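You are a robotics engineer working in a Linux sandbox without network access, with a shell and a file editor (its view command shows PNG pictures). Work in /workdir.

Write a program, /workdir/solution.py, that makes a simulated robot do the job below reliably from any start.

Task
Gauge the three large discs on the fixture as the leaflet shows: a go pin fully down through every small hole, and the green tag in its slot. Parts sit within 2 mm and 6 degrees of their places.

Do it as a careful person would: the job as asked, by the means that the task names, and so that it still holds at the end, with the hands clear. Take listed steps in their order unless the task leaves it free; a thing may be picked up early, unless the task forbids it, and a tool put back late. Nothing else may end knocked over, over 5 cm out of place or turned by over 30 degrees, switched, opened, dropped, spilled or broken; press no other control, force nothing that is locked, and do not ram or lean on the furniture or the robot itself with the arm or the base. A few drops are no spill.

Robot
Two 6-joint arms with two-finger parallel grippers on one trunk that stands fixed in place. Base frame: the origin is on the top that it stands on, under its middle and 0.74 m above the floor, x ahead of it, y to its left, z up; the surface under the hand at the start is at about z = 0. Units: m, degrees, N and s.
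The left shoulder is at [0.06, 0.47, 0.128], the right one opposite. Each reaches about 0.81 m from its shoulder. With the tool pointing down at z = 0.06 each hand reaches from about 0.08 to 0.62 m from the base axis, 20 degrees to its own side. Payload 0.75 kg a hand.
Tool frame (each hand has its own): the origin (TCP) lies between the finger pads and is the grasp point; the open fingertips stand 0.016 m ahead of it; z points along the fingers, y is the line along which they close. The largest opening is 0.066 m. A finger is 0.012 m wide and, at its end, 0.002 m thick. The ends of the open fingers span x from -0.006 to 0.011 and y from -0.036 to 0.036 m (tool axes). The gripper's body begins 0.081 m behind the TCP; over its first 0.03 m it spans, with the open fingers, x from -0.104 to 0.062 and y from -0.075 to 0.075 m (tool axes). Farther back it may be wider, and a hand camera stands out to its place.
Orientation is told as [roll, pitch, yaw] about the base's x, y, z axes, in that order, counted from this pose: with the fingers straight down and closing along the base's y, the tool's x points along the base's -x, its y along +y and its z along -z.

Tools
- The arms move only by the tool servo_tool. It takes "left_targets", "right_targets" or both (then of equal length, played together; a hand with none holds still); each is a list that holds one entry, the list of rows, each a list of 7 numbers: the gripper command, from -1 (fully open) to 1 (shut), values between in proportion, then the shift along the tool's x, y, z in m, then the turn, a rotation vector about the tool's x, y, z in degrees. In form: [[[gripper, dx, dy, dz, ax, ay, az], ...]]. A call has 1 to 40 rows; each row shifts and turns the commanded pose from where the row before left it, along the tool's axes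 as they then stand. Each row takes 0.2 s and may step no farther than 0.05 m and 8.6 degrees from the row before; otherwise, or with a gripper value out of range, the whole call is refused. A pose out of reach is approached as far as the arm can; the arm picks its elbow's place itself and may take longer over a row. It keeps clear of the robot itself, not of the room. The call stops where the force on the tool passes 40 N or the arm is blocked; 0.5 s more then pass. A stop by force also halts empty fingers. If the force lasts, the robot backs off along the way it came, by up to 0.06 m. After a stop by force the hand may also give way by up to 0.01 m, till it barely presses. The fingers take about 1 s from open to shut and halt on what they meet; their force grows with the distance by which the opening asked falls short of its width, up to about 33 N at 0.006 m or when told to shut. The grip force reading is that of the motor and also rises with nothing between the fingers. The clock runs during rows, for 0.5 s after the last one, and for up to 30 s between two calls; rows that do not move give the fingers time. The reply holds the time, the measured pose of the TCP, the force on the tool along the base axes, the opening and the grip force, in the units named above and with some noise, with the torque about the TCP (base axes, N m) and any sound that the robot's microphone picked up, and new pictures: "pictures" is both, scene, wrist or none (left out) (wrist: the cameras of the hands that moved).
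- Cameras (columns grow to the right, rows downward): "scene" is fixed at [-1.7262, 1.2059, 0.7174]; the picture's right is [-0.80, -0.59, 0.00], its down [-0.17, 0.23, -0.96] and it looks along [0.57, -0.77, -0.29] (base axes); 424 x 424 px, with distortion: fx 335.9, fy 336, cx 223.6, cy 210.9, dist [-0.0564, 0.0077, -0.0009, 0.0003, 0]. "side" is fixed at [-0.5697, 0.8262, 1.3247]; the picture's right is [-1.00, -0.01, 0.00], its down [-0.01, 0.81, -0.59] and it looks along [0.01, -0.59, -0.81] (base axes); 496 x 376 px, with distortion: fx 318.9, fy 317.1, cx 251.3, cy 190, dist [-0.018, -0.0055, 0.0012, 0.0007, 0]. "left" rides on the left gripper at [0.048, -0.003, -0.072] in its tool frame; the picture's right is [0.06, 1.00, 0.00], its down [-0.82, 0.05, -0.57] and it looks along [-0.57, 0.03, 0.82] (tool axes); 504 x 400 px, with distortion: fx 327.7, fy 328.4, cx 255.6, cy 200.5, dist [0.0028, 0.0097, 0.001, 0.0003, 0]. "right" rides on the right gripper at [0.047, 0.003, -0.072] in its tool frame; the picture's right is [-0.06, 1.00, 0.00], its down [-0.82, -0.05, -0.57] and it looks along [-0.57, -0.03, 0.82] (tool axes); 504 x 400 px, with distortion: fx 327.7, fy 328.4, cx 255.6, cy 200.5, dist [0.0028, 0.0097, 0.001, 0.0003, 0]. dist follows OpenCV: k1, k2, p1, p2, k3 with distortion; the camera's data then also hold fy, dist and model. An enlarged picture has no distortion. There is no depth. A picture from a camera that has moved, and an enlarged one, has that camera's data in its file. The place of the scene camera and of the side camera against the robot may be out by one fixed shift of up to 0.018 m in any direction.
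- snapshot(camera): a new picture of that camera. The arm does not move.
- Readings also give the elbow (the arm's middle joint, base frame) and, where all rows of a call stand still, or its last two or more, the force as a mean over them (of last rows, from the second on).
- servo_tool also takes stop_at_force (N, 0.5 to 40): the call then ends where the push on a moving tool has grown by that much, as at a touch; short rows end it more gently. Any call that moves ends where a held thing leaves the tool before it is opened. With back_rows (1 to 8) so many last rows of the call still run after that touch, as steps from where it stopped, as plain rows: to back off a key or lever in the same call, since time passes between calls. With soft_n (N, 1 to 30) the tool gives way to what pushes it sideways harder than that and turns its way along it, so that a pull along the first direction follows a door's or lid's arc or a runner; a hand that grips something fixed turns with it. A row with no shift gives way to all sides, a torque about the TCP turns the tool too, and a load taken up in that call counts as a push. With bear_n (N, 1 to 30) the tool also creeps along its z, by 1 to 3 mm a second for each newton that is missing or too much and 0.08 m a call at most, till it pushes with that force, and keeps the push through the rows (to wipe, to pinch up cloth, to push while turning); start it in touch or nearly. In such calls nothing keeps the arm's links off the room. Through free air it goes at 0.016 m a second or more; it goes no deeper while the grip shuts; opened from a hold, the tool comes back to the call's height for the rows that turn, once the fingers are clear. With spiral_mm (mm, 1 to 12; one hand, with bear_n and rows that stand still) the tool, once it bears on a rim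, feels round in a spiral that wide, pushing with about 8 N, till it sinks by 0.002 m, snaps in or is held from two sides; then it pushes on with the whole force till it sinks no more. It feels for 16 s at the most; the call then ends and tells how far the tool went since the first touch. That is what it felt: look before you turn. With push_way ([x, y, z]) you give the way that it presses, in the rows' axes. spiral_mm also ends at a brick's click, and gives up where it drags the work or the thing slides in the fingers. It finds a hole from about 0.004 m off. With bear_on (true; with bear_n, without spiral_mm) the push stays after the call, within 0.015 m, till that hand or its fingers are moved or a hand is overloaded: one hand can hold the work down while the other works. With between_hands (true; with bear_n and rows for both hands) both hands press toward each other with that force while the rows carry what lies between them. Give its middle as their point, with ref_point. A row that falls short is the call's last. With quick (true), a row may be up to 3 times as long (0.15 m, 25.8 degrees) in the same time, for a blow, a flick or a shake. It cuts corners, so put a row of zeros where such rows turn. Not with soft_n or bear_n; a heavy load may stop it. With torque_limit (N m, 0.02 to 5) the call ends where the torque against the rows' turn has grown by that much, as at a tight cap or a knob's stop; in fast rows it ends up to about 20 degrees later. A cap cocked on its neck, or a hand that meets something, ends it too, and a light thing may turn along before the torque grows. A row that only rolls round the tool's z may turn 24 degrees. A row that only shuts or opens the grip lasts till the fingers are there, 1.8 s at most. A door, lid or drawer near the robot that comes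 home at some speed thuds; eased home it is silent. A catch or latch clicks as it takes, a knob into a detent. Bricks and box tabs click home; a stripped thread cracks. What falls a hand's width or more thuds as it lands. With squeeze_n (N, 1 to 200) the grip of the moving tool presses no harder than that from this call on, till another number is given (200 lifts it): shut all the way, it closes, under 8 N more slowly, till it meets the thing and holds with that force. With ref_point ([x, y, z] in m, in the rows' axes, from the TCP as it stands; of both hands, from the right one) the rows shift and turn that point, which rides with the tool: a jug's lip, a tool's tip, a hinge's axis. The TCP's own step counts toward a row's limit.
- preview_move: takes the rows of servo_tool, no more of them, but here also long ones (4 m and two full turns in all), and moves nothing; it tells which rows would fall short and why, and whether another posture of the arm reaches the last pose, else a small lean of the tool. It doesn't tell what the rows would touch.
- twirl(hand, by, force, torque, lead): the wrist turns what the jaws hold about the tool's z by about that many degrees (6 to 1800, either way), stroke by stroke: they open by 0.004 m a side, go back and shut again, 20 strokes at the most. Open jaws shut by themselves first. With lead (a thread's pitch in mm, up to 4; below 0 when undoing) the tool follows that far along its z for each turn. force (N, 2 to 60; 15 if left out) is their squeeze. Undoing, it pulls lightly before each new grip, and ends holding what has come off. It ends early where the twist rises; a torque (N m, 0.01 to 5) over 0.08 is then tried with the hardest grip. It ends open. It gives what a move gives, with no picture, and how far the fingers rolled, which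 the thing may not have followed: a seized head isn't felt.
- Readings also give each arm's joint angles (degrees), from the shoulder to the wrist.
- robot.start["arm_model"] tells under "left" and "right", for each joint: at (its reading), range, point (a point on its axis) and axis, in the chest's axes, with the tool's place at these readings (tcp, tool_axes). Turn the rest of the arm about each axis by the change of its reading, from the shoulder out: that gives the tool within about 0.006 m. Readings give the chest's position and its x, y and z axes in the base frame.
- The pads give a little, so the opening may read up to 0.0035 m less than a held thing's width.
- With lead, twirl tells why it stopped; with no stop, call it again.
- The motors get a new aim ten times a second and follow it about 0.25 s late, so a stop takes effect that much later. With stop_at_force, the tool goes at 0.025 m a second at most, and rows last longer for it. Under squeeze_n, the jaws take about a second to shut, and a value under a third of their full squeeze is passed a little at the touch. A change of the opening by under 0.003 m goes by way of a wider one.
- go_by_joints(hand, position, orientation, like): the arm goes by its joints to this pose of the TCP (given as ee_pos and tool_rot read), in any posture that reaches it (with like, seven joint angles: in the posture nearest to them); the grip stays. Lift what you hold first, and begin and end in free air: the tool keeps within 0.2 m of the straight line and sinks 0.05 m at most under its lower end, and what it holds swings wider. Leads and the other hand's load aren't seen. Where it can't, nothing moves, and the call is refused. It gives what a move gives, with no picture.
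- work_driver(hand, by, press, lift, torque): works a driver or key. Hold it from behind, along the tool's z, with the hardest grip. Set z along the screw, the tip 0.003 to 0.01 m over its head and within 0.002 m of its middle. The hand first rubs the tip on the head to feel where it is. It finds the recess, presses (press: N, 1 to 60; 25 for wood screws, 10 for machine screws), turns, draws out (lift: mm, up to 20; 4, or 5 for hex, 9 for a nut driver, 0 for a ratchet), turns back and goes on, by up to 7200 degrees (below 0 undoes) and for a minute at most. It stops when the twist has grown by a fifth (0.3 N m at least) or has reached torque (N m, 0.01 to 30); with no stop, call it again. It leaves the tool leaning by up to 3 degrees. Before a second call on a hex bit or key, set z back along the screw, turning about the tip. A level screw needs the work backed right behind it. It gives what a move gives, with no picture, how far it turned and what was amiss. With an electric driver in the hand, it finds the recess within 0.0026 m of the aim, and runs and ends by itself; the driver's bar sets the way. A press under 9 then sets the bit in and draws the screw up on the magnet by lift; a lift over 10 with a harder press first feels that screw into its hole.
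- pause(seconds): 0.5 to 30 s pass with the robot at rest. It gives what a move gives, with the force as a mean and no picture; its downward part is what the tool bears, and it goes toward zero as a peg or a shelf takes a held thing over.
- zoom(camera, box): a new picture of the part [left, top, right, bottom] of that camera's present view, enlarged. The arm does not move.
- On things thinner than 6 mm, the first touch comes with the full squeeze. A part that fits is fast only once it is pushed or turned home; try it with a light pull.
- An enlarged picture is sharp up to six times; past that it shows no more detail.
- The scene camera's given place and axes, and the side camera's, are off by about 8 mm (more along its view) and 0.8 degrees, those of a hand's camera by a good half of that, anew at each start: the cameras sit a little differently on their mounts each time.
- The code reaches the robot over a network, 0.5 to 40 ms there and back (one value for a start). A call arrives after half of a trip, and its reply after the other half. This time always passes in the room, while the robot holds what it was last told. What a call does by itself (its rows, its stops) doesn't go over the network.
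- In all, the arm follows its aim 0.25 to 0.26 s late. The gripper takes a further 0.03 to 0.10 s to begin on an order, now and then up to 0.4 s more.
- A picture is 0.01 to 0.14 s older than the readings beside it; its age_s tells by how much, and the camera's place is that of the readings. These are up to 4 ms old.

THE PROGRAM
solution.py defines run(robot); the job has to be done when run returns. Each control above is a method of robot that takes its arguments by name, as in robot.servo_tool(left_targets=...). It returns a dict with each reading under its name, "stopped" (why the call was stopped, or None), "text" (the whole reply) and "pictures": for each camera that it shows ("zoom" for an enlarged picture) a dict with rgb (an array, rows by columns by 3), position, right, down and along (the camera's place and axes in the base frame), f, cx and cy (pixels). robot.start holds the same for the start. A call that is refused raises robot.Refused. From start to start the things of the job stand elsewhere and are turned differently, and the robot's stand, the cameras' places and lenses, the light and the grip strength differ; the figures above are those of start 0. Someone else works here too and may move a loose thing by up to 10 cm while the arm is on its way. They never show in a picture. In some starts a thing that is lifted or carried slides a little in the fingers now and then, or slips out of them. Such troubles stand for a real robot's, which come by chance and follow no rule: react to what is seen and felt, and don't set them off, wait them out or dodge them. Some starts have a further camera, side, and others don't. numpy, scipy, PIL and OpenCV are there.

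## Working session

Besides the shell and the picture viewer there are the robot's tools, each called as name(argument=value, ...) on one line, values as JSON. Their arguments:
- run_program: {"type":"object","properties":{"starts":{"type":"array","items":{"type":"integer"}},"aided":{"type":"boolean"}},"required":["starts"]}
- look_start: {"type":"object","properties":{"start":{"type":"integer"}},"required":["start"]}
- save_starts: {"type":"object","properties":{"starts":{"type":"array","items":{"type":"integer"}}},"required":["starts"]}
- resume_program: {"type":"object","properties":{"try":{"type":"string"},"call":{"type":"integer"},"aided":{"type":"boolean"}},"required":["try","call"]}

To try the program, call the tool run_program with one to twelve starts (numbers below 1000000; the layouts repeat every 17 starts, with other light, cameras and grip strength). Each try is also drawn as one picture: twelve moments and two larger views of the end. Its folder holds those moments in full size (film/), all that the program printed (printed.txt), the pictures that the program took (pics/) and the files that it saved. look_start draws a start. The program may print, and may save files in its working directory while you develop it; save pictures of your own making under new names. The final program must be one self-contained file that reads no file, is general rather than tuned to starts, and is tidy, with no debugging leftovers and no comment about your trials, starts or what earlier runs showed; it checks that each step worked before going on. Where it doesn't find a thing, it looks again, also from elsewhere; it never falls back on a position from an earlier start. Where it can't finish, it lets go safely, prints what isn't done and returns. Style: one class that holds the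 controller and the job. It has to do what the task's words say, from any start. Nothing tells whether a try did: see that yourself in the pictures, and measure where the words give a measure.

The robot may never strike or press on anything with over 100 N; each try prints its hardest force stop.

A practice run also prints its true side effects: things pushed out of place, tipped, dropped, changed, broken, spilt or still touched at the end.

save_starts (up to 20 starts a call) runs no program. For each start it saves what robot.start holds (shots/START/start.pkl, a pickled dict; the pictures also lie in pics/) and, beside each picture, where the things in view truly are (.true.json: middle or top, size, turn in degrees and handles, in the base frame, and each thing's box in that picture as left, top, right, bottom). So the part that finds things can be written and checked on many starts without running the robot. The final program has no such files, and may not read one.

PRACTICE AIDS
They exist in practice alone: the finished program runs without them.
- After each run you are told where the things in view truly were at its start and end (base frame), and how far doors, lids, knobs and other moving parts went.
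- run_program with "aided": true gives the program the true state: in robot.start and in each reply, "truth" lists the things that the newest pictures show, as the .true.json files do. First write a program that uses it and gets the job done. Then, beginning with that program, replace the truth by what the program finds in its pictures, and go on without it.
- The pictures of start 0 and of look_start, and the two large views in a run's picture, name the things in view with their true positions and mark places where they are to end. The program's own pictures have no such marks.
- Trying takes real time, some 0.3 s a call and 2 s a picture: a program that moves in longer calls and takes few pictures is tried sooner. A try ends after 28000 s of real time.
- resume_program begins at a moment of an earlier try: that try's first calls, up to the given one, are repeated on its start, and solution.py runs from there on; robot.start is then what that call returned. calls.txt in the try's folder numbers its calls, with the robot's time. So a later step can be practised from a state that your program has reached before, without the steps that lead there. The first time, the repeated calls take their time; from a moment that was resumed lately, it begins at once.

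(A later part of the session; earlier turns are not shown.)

View /workdir/my/a.png

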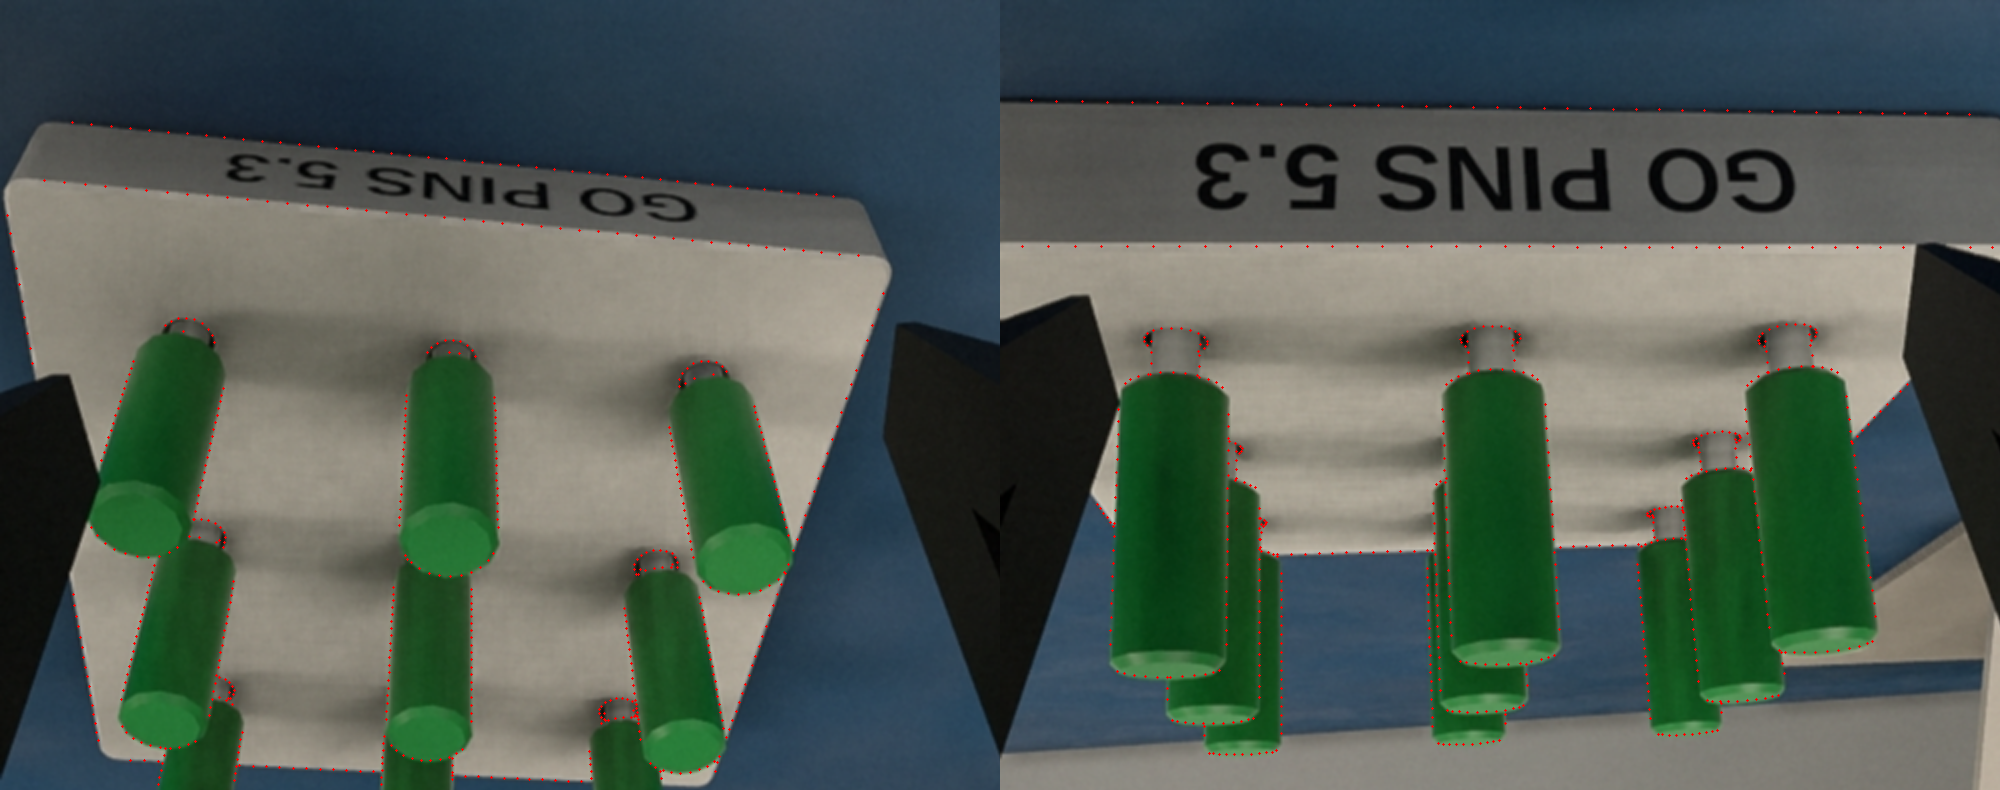

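```bash
cd /workdir && ls -la . src runs my | head -120 && cat src/a_head.py
```

```text
.:
total 92
drwxr-xr-x  8 agent agent 4096 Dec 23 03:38 .
drwxr-xr-x 22 root  root  4096 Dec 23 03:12 ..
-rw-r--r--  1 agent agent 3032 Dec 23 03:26 base.py
-rw-r--r--  1 agent agent 3567 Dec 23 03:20 g1.py
-rw-r--r--  1 agent agent  754 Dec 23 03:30 g2.py
-rw-r--r--  1 agent agent 2404 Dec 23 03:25 g3.py
-rw-r--r--  1 agent agent 3277 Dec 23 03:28 g4.py
-rw-r--r--  1 agent agent 2141 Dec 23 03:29 g4b.py
-rw-r--r--  1 agent agent 1123 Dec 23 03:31 g5.py
-rw-r--r--  1 agent agent  901 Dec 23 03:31 g6.py
-rw-r--r--  1 agent agent  608 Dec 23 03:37 g7.py
-rw-r--r--  1 agent agent 5420 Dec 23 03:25 geo.py
-rw-r--r--  1 agent agent  819 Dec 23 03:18 mont.py
drwxr-xr-x  2 agent agent 4096 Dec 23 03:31 my
drwxr-xr-x  2 agent agent 4096 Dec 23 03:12 pics
drwxr-xr-x  8 agent agent 4096 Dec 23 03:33 runs
drwxr-xr-x 19 agent agent 4096 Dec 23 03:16 shots
-rw-r--r--  1 agent agent 4855 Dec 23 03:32 solution.py
drwxr-xr-x  2 agent agent 4096 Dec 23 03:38 src
drwxr-xr-x  3 agent agent 4096 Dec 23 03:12 start0
-rw-r--r--  1 agent agent 1560 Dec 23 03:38 t1.py

my:
total 16552
drwxr-xr-x 2 agent agent    4096 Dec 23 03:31 .
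drwxr-xr-x 8 agent agent    4096 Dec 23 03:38 ..
-rw-r--r-- 1 agent agent 1367793 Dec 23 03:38 a.png
-rw-r--r-- 1 agent agent 2967821 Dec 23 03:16 all_left.png
-rw-r--r-- 1 agent agent 2676686 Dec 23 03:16 all_right.png
-rw-r--r-- 1 agent agent 3165010 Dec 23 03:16 all_scene.png
-rw-r--r-- 1 agent agent 3436376 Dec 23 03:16 all_side.png
-rw-r--r-- 1 agent agent 3310943 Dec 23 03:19 b.png
-rw-r--r-- 1 agent agent    6945 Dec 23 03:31 kin.pkl

runs:
total 32
drwxr-xr-x 8 agent agent 4096 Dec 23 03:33 .
drwxr-xr-x 8 agent agent 4096 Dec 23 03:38 ..
drwxr-xr-x 4 agent agent 4096 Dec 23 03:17 002_start5
drwxr-xr-x 4 agent agent 4096 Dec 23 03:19 003_start5
drwxr-xr-x 4 agent agent 4096 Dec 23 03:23 004_start5
drwxr-xr-x 4 agent agent 4096 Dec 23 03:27 005_start5
drwxr-xr-x 4 agent agent 4096 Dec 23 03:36 006_start5
drwxr-xr-x 4 agent agent 4096 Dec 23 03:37 006_start8

src:
total 28
drwxr-xr-x 2 agent agent  4096 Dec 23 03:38 .
drwxr-xr-x 8 agent agent  4096 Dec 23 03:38 ..
-rw-r--r-- 1 agent agent 19425 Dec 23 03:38 a_head.py
"""Hole check: a disc and three go pins on each nest of the fixture, then the tag in its slot.

Lengths are in mm and angles in degrees; poses are 4 x 4 matrices. All things are found by
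laying their outlines over the pictures of the hand cameras. The same pictures tell how far
each arm truly is from its readings.
"""
from types import SimpleNamespace

import cv2
import numpy as np
from numpy.linalg import inv, norm
from scipy.ndimage import gaussian_filter1d, maximum_filter1d
from scipy.spatial.transform import Rotation

HANDS = ("left", "right")
SIDE = {"left": 1.0, "right": -1.0}

# The arm and its hand.
UPPER_ARM, ELBOW_CRANK, FOREARM, HAND = 305.85, 11.227, 300.0, 199.7
JOINT_LOW = np.array([-170.0, -100.0, 35.0, -120.0, 18.0, -168.0])
JOINT_HIGH = np.array([170.0, 66.0, 172.0, 120.0, 122.0, 168.0])
OPEN = 66.0
FINGERTIP = 16.0
PINCH = np.array([2.5, 0.0, 8.0])

# The parts, each with its origin in the middle of its foot.
DISC_RADIUS, DISC_HEIGHT, HOLE_CIRCLE, HOLE_RADIUS = 21.9, 4.6, 15.73, 3.04
PIN_LENGTH, SHANK_LENGTH, SHANK_RADIUS, HANDLE_RADIUS = 50.0, 18.0, 2.65, 6.0
TAG_HALF_WIDTH, TAG_HALF_THICK, TAG_HEIGHT = 25.0, 1.2, 56.0

# The three stations: half depth, half width and height of the plate, and the places on it.
PLATES = {"fixture": (42.0, 150.0, 16.4), "rack": (57.5, 57.5, 16.7), "stand": (72.5, 75.0, 9.0)}
NESTS = ((0.0, 110.0), (0.0, 30.0), (0.0, -50.0))
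NEST_RADIUS, NEST_TOP, SPIGOT_TOP = 20.75, 31.7, 40.1
SLOT, SLOT_TOP = (10.0, -113.0), 33.7
PEGS = ((40.0, 40.0), (-35.0, 40.0), (-35.0, -40.0))
PEG_SEAT, PEG_TOP = 24.3, 30.9
TAG_HOLDER, TAG_HOLDER_TOP, TAG_HOLDER_FLOOR = (40.0, -38.0), 22.0, 13.0
RACK_HOLES = tuple((x, y) for x in (-36.0, 0.0, 36.0) for y in (-36.0, 0.0, 36.0))
RACK_FLOOR = 5.0


# ---------------------------------------------------------------- poses and the arm

def pose(shift=(0, 0, 0), turn=(0, 0, 0)):
    """The pose with that origin and that rotation vector."""
    result = np.eye(4)
    result[:3, :3] = Rotation.from_rotvec(np.radians(turn)).as_matrix()
    result[:3, 3] = shift
    return result


def twist(of):
    """Shift and rotation vector of a pose."""
    return np.r_[of[:3, 3], np.degrees(Rotation.from_matrix(of[:3, :3]).as_rotvec())]


def upright(xy, z=0.0, yaw=0.0):
    return pose((xy[0], xy[1], z), (0, 0, yaw))


def raised(of, by):
    return pose((0, 0, by)) @ of


def carry(by, points):
    return np.asarray(points, float) @ by[:3, :3].T + by[:3, 3]


def wrap(angle, period=360.0):
    return (angle + period / 2) % period - period / 2


def bearing(vector):
    return np.degrees(np.arctan2(vector[1], vector[0]))


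def towards(angle):
    return np.array([np.cos(np.radians(angle)), np.sin(np.radians(angle))])


def tilt(of):
    return np.degrees(np.arccos(np.clip(of[2, 2], -1, 1)))


def hand_pose(point, heading, lean):
    """The tool pinching at a point, its fingers leaning from plumb towards a heading."""
    return pose(point, (0, 0, heading)) @ pose(turn=(0, 180 - lean, 0)) @ pose(-PINCH)


def forward(arm, q):
    """The tool's pose at six joint angles."""
    spin = -SIDE[arm.name]
    upper, fore = np.radians([q[1] + ELBOW_CRANK, q[1] + q[2]])
    wrist = (UPPER_ARM * np.sin(upper) + FOREARM * np.sin(fore), 0,
             UPPER_ARM * np.cos(upper) + FOREARM * np.cos(fore))
    hand = np.eye(4)
    hand[:3, :3] = Rotation.from_euler("ZYZ", [spin * q[3], q[4], spin * q[5]], True).as_matrix()
    hand[:3, 3] = HAND * hand[:3, 2]
    return pose(arm.shoulder, (0, 0, spin * q[0])) @ pose(wrist, (0, q[1] + q[2], 0)) @ hand


def inverse(arm, tool):
    """The six joint angles for a pose of the tool, with the elbow up."""
    spin = -SIDE[arm.name]
    wrist = tool[:3, 3] - HAND * tool[:3, 2] - arm.shoulder
    cosine = (wrist @ wrist - UPPER_ARM ** 2 - FOREARM ** 2) / (2 * UPPER_ARM * FOREARM)
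    bend = np.arccos(np.clip(cosine, -1, 1))
    upper = (np.arctan2(norm(wrist[:2]), wrist[2])
             - np.arctan2(FOREARM * np.sin(bend), UPPER_ARM + FOREARM * np.cos(bend)))
    waist, upper, bend = bearing(wrist), np.degrees(upper), np.degrees(bend)
    forearm = Rotation.from_euler("ZY", [waist, upper + bend], True)
    roll, pitch, turn = (forearm.inv() * Rotation.from_matrix(tool[:3, :3])).as_euler("ZYZ", True)
    return np.array([spin * waist, upper - ELBOW_CRANK, bend + ELBOW_CRANK,
                     spin * roll, pitch, spin * turn])


# ---------------------------------------------------------------- outlines of the things
# A shape is a list of edges and a list of convex solids that may hide them. Each row of an
# edge is a point, the way along the edge, the contrast (1: brighter on its left, -1: darker,
# 0: either) and how far off the model may be there. Each row of a solid is a bounding plane.

def ring(xy, z, radius, contrast=0, slop=0.1):
    angle = np.linspace(0, 2 * np.pi, int(12 + 2.5 * radius), endpoint=False)
    c, s, one = np.cos(angle), np.sin(angle), np.ones_like(angle)
    return np.c_[xy[0] + radius * c, xy[1] + radius * s, z * one, -s, c, 0 * one,
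                 contrast * one, slop * one]


def stroke(start, end, contrast=0, slop=0.1, spacing=2.5):
    start, way = np.asarray(start, float), np.subtract(end, start)
    count = int(norm(way) / spacing) + 1
    points = start + np.outer((np.arange(count) + 0.5) / count, way)
    return np.c_[points, np.tile(np.r_[way / norm(way), contrast, slop], (count, 1))]


def frame(xy, z, half_x, half_y, contrast=0, slop=0.1, corner=0.0):
    """A level rectangle without its corners."""
    ends = [np.array([xy[0] + i * half_x, xy[1] + j * half_y, z])
            for i, j in ((-1, -1), (1, -1), (1, 1), (-1, 1), (-1, -1))]
    cuts = [corner * (b - a) / norm(b - a) for a, b in zip(ends, ends[1:])]
    return np.vstack([stroke(a + cut, b - cut, contrast, slop)
                      for a, b, cut in zip(ends, ends[1:], cuts)])


def flanks(eye, low, high, radius, slop):
    """The two outlines of a cylinder round the z axis."""
    half = np.degrees(np.arccos(min(radius / norm(eye[:2]), 1.0)))
    sides = [radius * towards(bearing(eye) + sign * half) for sign in (-1, 1)]
    return np.vstack([stroke((*xy, low), (*xy, high), 0, slop, 1.5) for xy in sides])


def drum(xy, low, high, radius):
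    sides = [(*towards(a), 0, -radius - towards(a) @ xy) for a in range(0, 360, 20)]
    return np.array(sides + [(0, 0, -1, low), (0, 0, 1, -high)])


def block(xy, low, high, half_x, half_y):
    return np.array([(1, 0, 0, -xy[0] - half_x), (-1, 0, 0, xy[0] - half_x),
                     (0, 1, 0, -xy[1] - half_y), (0, -1, 0, xy[1] - half_y),
                     (0, 0, -1, low), (0, 0, 1, -high)], float)


def hole_places(xy=(0.0, 0.0)):
    return [np.add(xy, HOLE_CIRCLE * towards(angle)) for angle in (120, 0, 240)]


def disc_shape(eye, holes=True):
    edges = [ring((0, 0), DISC_HEIGHT - 0.15, DISC_RADIUS - 0.15, 0, 0.2),
             ring((0, 0), DISC_HEIGHT, 8.92, -1, 0.05)]
    if holes:
        edges += [ring(xy, DISC_HEIGHT, HOLE_RADIUS, 0, 0.05) for xy in hole_places()]
    return edges, [drum((0, 0), 0, DISC_HEIGHT, DISC_RADIUS)]


def pin_shape(eye):
    def half(edge, sign):
        return edge[sign * edge[:, :2] @ eye[:2] > 0.3 * norm(edge[0, :2]) * norm(eye[:2])]
    edges = [flanks(eye, SHANK_LENGTH + 2, PIN_LENGTH - 2, HANDLE_RADIUS - 0.07, 0.1),
             flanks(eye, 2, SHANK_LENGTH - 1, SHANK_RADIUS, 0.05),
             half(ring((0, 0), PIN_LENGTH - 0.3, HANDLE_RADIUS - 0.4, 0, 0.15), -1),
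             half(ring((0, 0), SHANK_LENGTH + 0.3, HANDLE_RADIUS - 0.4, 0, 0.15), 1),
             half(ring((0, 0), 0.3, SHANK_RADIUS - 0.3, 0, 0.1), 1)]
    return edges, [drum((0, 0), SHANK_LENGTH + 0.3, PIN_LENGTH - 0.3, HANDLE_RADIUS),
                   drum((0, 0), 0.3, SHANK_LENGTH, SHANK_RADIUS)]


def tag_shape(eye):
    near_x, near_y = np.copysign([TAG_HALF_THICK, TAG_HALF_WIDTH], eye[:2])
    edges = [frame((0, 0), z, TAG_HALF_THICK, TAG_HALF_WIDTH, 0, 0.15) for z in (0, TAG_HEIGHT)]
    corners = [(near_x, -near_y), (-near_x, near_y), (near_x, near_y)]
    edges += [stroke((*xy, 1), (*xy, TAG_HEIGHT - 1), 0, 0.15) for xy in corners]
    return edges, [block((0, 0), 0, TAG_HEIGHT, TAG_HALF_THICK, TAG_HALF_WIDTH)]


PART_SHAPES = {"disc": disc_shape, "pin": pin_shape, "tag": tag_shape}


def station_shape(name):
    half_x, half_y, top = PLATES[name]
    edges = [frame((0, 0), top, half_x, half_y, 0 if name == "fixture" else 1, 0.25, 4)]
    solids = [block((0, 0), 0, top, half_x, half_y)]
    if name == "fixture":
        for xy in NESTS:
            edges += [ring(xy, NEST_TOP, NEST_RADIUS, 1, 0.12), ring(xy, SPIGOT_TOP, 4.25, 0, 0.2)]
            edges += [ring(hole, NEST_TOP, 2.8, -1) for hole in hole_places(xy)]
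            solids += [drum(xy, top, NEST_TOP, NEST_RADIUS), drum(xy, top, SPIGOT_TOP, 6)]
        edges += [frame(SLOT, SLOT_TOP, 9, 31, 1, 0.25, 3), frame(SLOT, SLOT_TOP, 1.55, 25.6, -1, 0.25)]
        solids.append(block(SLOT, top, SLOT_TOP, 9, 31))
    elif name == "stand":
        for xy in PEGS:
            edges.append(ring(xy, PEG_TOP, 4.25))
            solids += [drum(xy, top, PEG_SEAT, 12), drum(xy, top, PEG_TOP, 5)]
        edges.append(frame(TAG_HOLDER, TAG_HOLDER_TOP, 9, 31, 0, 0.3, 3))
        solids.append(block(TAG_HOLDER, top, TAG_HOLDER_TOP, 9, 31))
    else:
        edges += [ring(xy, top + 0.3, 3.5, -1, 0.15) for xy in RACK_HOLES]
    if name != "fixture":
        edges.append(frame((0, 0), 0.3, half_x, half_y, 0, 0.4, 4))
    return edges, solids


def placed(shape, at):
    edges = [np.c_[carry(at, e[:, :3]), e[:, 3:6] @ at[:3, :3].T, e[:, 6:]] for e in shape[0]]
    return edges, [solid @ inv(at) for solid in shape[1]]


def finger_outline(opening, side):
    """Corners of a finger's outline as the hand camera sees it, in the tool's frame."""
    y = opening / 2 - 0.075
    corners = np.array([(17.2, y + 22.1, -29), (8.53, y + 1.6, FINGERTIP), (8.53, y, FINGERTIP),
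                        (-1.47, y, FINGERTIP), (-21.4, y + 5.6, -39)])
    return corners * (1, side, 1)


# ---------------------------------------------------------------- pictures

def make_view(picture):
    rgb = np.asarray(picture["rgb"], np.float32)
    return SimpleNamespace(
        rgb=cv2.GaussianBlur(rgb, (0, 0), 0.6), free=np.ones(rgb.shape[:2], np.uint8),
        focal=np.array([picture["f"], picture.get("fy", picture["f"])]),
        centre=np.array([picture["cx"], picture["cy"]]), dist=picture.get("dist", np.zeros(5)))


def project(view, points):
    """Pixels of points given in the camera's frame."""
    x, y = np.moveaxis(points[..., :2] / np.maximum(points[..., 2:], 1.0), -1, 0)
    k1, k2, p1, p2, _ = view.dist
    r2 = np.minimum(x * x + y * y, 1.5)
    near = r2 < 1.5
    scale = 1 + k1 * r2 + k2 * r2 * r2
    bent = np.stack([x * scale + near * (2 * p1 * x * y + p2 * (r2 + 2 * x * x)),
                     y * scale + near * (2 * p2 * x * y + p1 * (r2 + 2 * y * y))], -1)
    return np.clip(view.centre + view.focal * bent, -2e4, 2e4)


def sample(image, pixels, border=cv2.BORDER_CONSTANT):
    """Values of an image at a grid or a list of pixels."""
    grid = np.asarray(pixels, np.float32)
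    values = cv2.remap(image, grid.reshape(len(grid), -1, 2), None, cv2.INTER_LINEAR, None, border)
    return values.reshape(grid.shape[:-1] + image.shape[2:])


def unhidden(points, eye, solids):
    """Which points the eye sees past the solids."""
    seen = np.ones(len(points), bool)
    for solid in solids:
        at_eye = solid[:, :3] @ eye + solid[:, 3] + 0.25
        rate = (points - eye) @ solid[:, :3].T
        rate[np.abs(rate) < 1e-9] = 1e-9
        crossing = -at_eye / rate
        enters = np.where(rate < 0, crossing, 0).max(1)
        leaves = np.where(rate > 0, crossing, 1).min(1)
        seen &= enters >= np.minimum(leaves, 1)
    return seen


def visible_edges(view, edges, at):
    """The rows of edges that lie in the free part of a view, their pixels and left normals."""
    points = carry(at, edges[:, :3])
    pixels = project(view, points)
    along = project(view, carry(at, edges[:, :3] + 0.1 * edges[:, 3:6])) - pixels
    length = norm(along, axis=1) + 1e-9
    size = np.array(view.free.shape[::-1])
    keep = np.all((pixels > 3) & (pixels < size - 4), 1) & (points[:, 2] > 15)
    keep &= length * points[:, 2] / view.focal[0] > 0.015
    if keep.any():
        keep &= sample(view.free, pixels) > 0
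    normals = along[:, ::-1] * (1, -1) / length[:, None]
    return edges[keep], pixels[keep], normals[keep]


def edges_across(view, pixels, normals, contrast, reach):
    """Offsets and strengths of the four clearest steps in colour along each normal."""
    steps = np.arange(-np.ceil(reach) - 3, np.ceil(reach) + 3.1, 0.5)
    line = pixels[:, None] + steps[:, None] * normals[:, None]
    aside = normals[:, None, ::-1] * (1, -1)
    colour = sum(sample(view.rgb, line + k * aside, cv2.BORDER_REPLICATE) for k in (-1, 0, 1)) / 3
    slope = 2 * gaussian_filter1d(colour, 1.4, axis=1, order=1)
    strength = norm(slope, axis=2) / np.sqrt(3)
    before, after = np.roll(strength, 1, 1), np.roll(strength, -1, 1)
    peak = (strength > before) & (strength >= after) & (np.abs(steps) <= reach + 1)
    peak &= (strength > 1.8) & (strength > 0.3 * maximum_filter1d(strength, 21, axis=1))
    peak &= (contrast[:, None] * slope.sum(2) >= 0) & (sample(view.free, line) > 0)
    offsets = steps + 0.25 * (before - after) / np.minimum(before + after - 2 * strength, -1e-6)
    best = np.argsort(-strength * peak, axis=1)[:, :4]
    return np.take_along_axis(offsets * peak, best, 1), np.take_along_axis(strength * peak, best, 1)


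def slide_onto(view, shape, at, reach):
    """Shift a shape across the view, by up to reach pixels, to where most edges lie under it."""
    edges = np.vstack(shape[0])
    edges = edges[unhidden(edges[:, :3], inv(at)[:3, 3], shape[1])]
    edges, pixels, normals = visible_edges(view, edges, at)
    if len(edges) < 10:
        return at
    soft = cv2.GaussianBlur(view.rgb, (0, 0), 1.6)
    across, down = (cv2.Sobel(soft, -1, *order, scale=0.125) * view.free[..., None]
                    for order in ((1, 0), (0, 1)))
    depth = carry(at, edges[:, :3])[:, 2]
    ticks = np.arange(-(reach // 2), reach // 2 + 1) * 2.0
    shifts = np.stack(np.meshgrid(ticks, ticks), -1).reshape(-1, 2)
    grid = pixels[:, None] + shifts * (np.median(depth) / depth)[:, None, None]
    gx, gy = sample(across, grid), sample(down, grid)
    nx, ny = normals.astype(np.float32).T[:, :, None, None]
    slope, skew = gx * nx + gy * ny, gx * ny - gy * nx
    strength = np.maximum(norm(slope, axis=2) - norm(skew, axis=2), 0)
    strength *= edges[:, 6:7] * slope.sum(2) >= 0
    score = (strength / (strength + 6)).sum(0) * (1 - 0.1 * (norm(shifts, axis=1) / reach) ** 2)
    return pose((*(shifts[score.argmax()] * np.median(depth) / view.focal), 0)) @ at


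def fit_shape(views, shape, at, doubt, pivot=np.eye(4), reaches=(8, 4, 2), expected=None):
    """Refine the pose of a shape in the camera's frame so that its edges lie on those seen.

    doubt is how far it may be from the expected pose, along and about the pivot's axes.
    Gives the pose, its covariance at the pivot, and the number and share of edges that fit.
    """
    all_edges = np.vstack(shape[0])
    expected = at if expected is None else expected
    prior = np.diag(1.0 / np.square(doubt))
    result = SimpleNamespace(pose=at, covariance=inv(prior), count=0, share=0.0)
    for reach in reaches:
        in_sight = all_edges[unhidden(all_edges[:, :3], inv(at)[:3, 3], shape[1])]
        nudged = [at @ pivot @ pose(d[:3], d[3:]) @ inv(pivot) for d in 0.01 * np.eye(6)]
        found = []
        for view in views:
            edges, pixels, normals = visible_edges(view, in_sight, at)
            if len(edges) == 0:
                continue
            span = reach * np.sqrt(view.focal[0] / 330)
            rates = [((project(view, carry(p, edges[:, :3])) - pixels) * normals).sum(1) / 0.01
                     for p in nudged]
            blur = np.hypot(0.35, edges[:, 7] * view.focal[0] / carry(at, edges[:, :3])[:, 2])
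            found.append((*edges_across(view, pixels, normals, edges[:, 6], span),
                          np.transpose(rates), blur, np.full(len(edges), span)))
        if sum(len(item[0]) for item in found) < 12:
            return SimpleNamespace(pose=at, covariance=inv(prior), count=0, share=0.0)
        offsets, strength, rates, blur, span = (np.concatenate(c) for c in zip(*found))
        so_far = twist(inv(pivot) @ inv(expected) @ at @ pivot)
        step = np.zeros(6)
        for share in (0.5, 0.4, 0.3, 0.2, 0.15, 0.1):
            width = np.hypot(blur, share * span)[:, None]
            miss = offsets - (rates @ step)[:, None]
            weight = strength / (strength + 4) * np.exp(-0.25 * (miss / width) ** 2)
            weight /= (weight.sum(1, keepdims=True) + 0.15) * 3 * width ** 2
            information = rates.T @ (rates * weight.sum(1)[:, None]) + prior
            step = np.linalg.solve(information, rates.T @ (weight * offsets).sum(1) - prior @ so_far)
        at = at @ pivot @ pose(step[:3], step[3:]) @ inv(pivot)
        miss = np.abs(offsets - (rates @ step)[:, None])
        fits = ((miss < 2 * blur[:, None]) & (strength > 0)).any(1)
        result = SimpleNamespace(pose=at, covariance=inv(information), count=fits.sum(),
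                                 share=fits.mean())
    return result


def plate_candidates(view, camera, name, around):
    """Likely poses of a station's plate: patches of its size and shade that the bench surrounds."""
    half_x, half_y, top = PLATES[name]
    cell = 3.0
    ticks = np.arange(-130, 131) * cell
    xs, ys = np.meshgrid(around[0] + ticks, around[1] + ticks)
    pixels = project(view, carry(inv(camera), np.stack([xs, ys, np.full_like(xs, top)], -1)))
    known = sample(view.free, pixels) > 0
    colour = sample(cv2.GaussianBlur(view.rgb, (0, 0), 1.0), pixels) + 1
    red, green, blue = np.moveaxis(colour, -1, 0)
    bench = known & (blue > 1.45 * red) & (blue > 1.1 * green)
    if bench.sum() < 100:
        return []
    pale = green > np.median(green[bench])
    match = np.where(pale == (name != "fixture"), 1.0, 0.3 if name == "fixture" else -0.3)
    inside = (known * np.where(bench, -1.0, match)).astype(np.float32)
    outside = (known * np.where(bench, 0.5, -2.0)).astype(np.float32)
    reach = int(np.hypot(half_x + 18, half_y + 18) / cell) + 1
    u, v = np.meshgrid(*[np.arange(-reach, reach + 1) * cell] * 2)
    found = []
    for yaw in range(-90, 90, 4):
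        c, s = towards(yaw)
        beyond = np.maximum(np.abs(c * u + s * v) - half_x, np.abs(c * v - s * u) - half_y)
        plate, border = np.float32(beyond < 0), np.float32((beyond > 3) & (beyond < 18))
        score = (cv2.filter2D(inside, -1, plate) + cv2.filter2D(outside, -1, border)) / plate.sum()
        peaks = (score == cv2.dilate(score, np.ones((25, 25)))) & (score > 0.35)
        found += [(s, x, y, yaw) for s, x, y in zip(score[peaks], xs[peaks], ys[peaks])]
    kept = []
    for _, x, y, yaw in sorted(found, reverse=True):
        if len(kept) < 3 and all(np.hypot(x - k[0], y - k[1]) > 60 for k in kept):
            kept.append((x, y, yaw))
    turns = {"fixture": (0, 180), "rack": (0,), "stand": (0, 90, 180, 270)}[name]
    return [upright((x, y), 0, yaw + turn) for x, y, yaw in kept for turn in turns]
```

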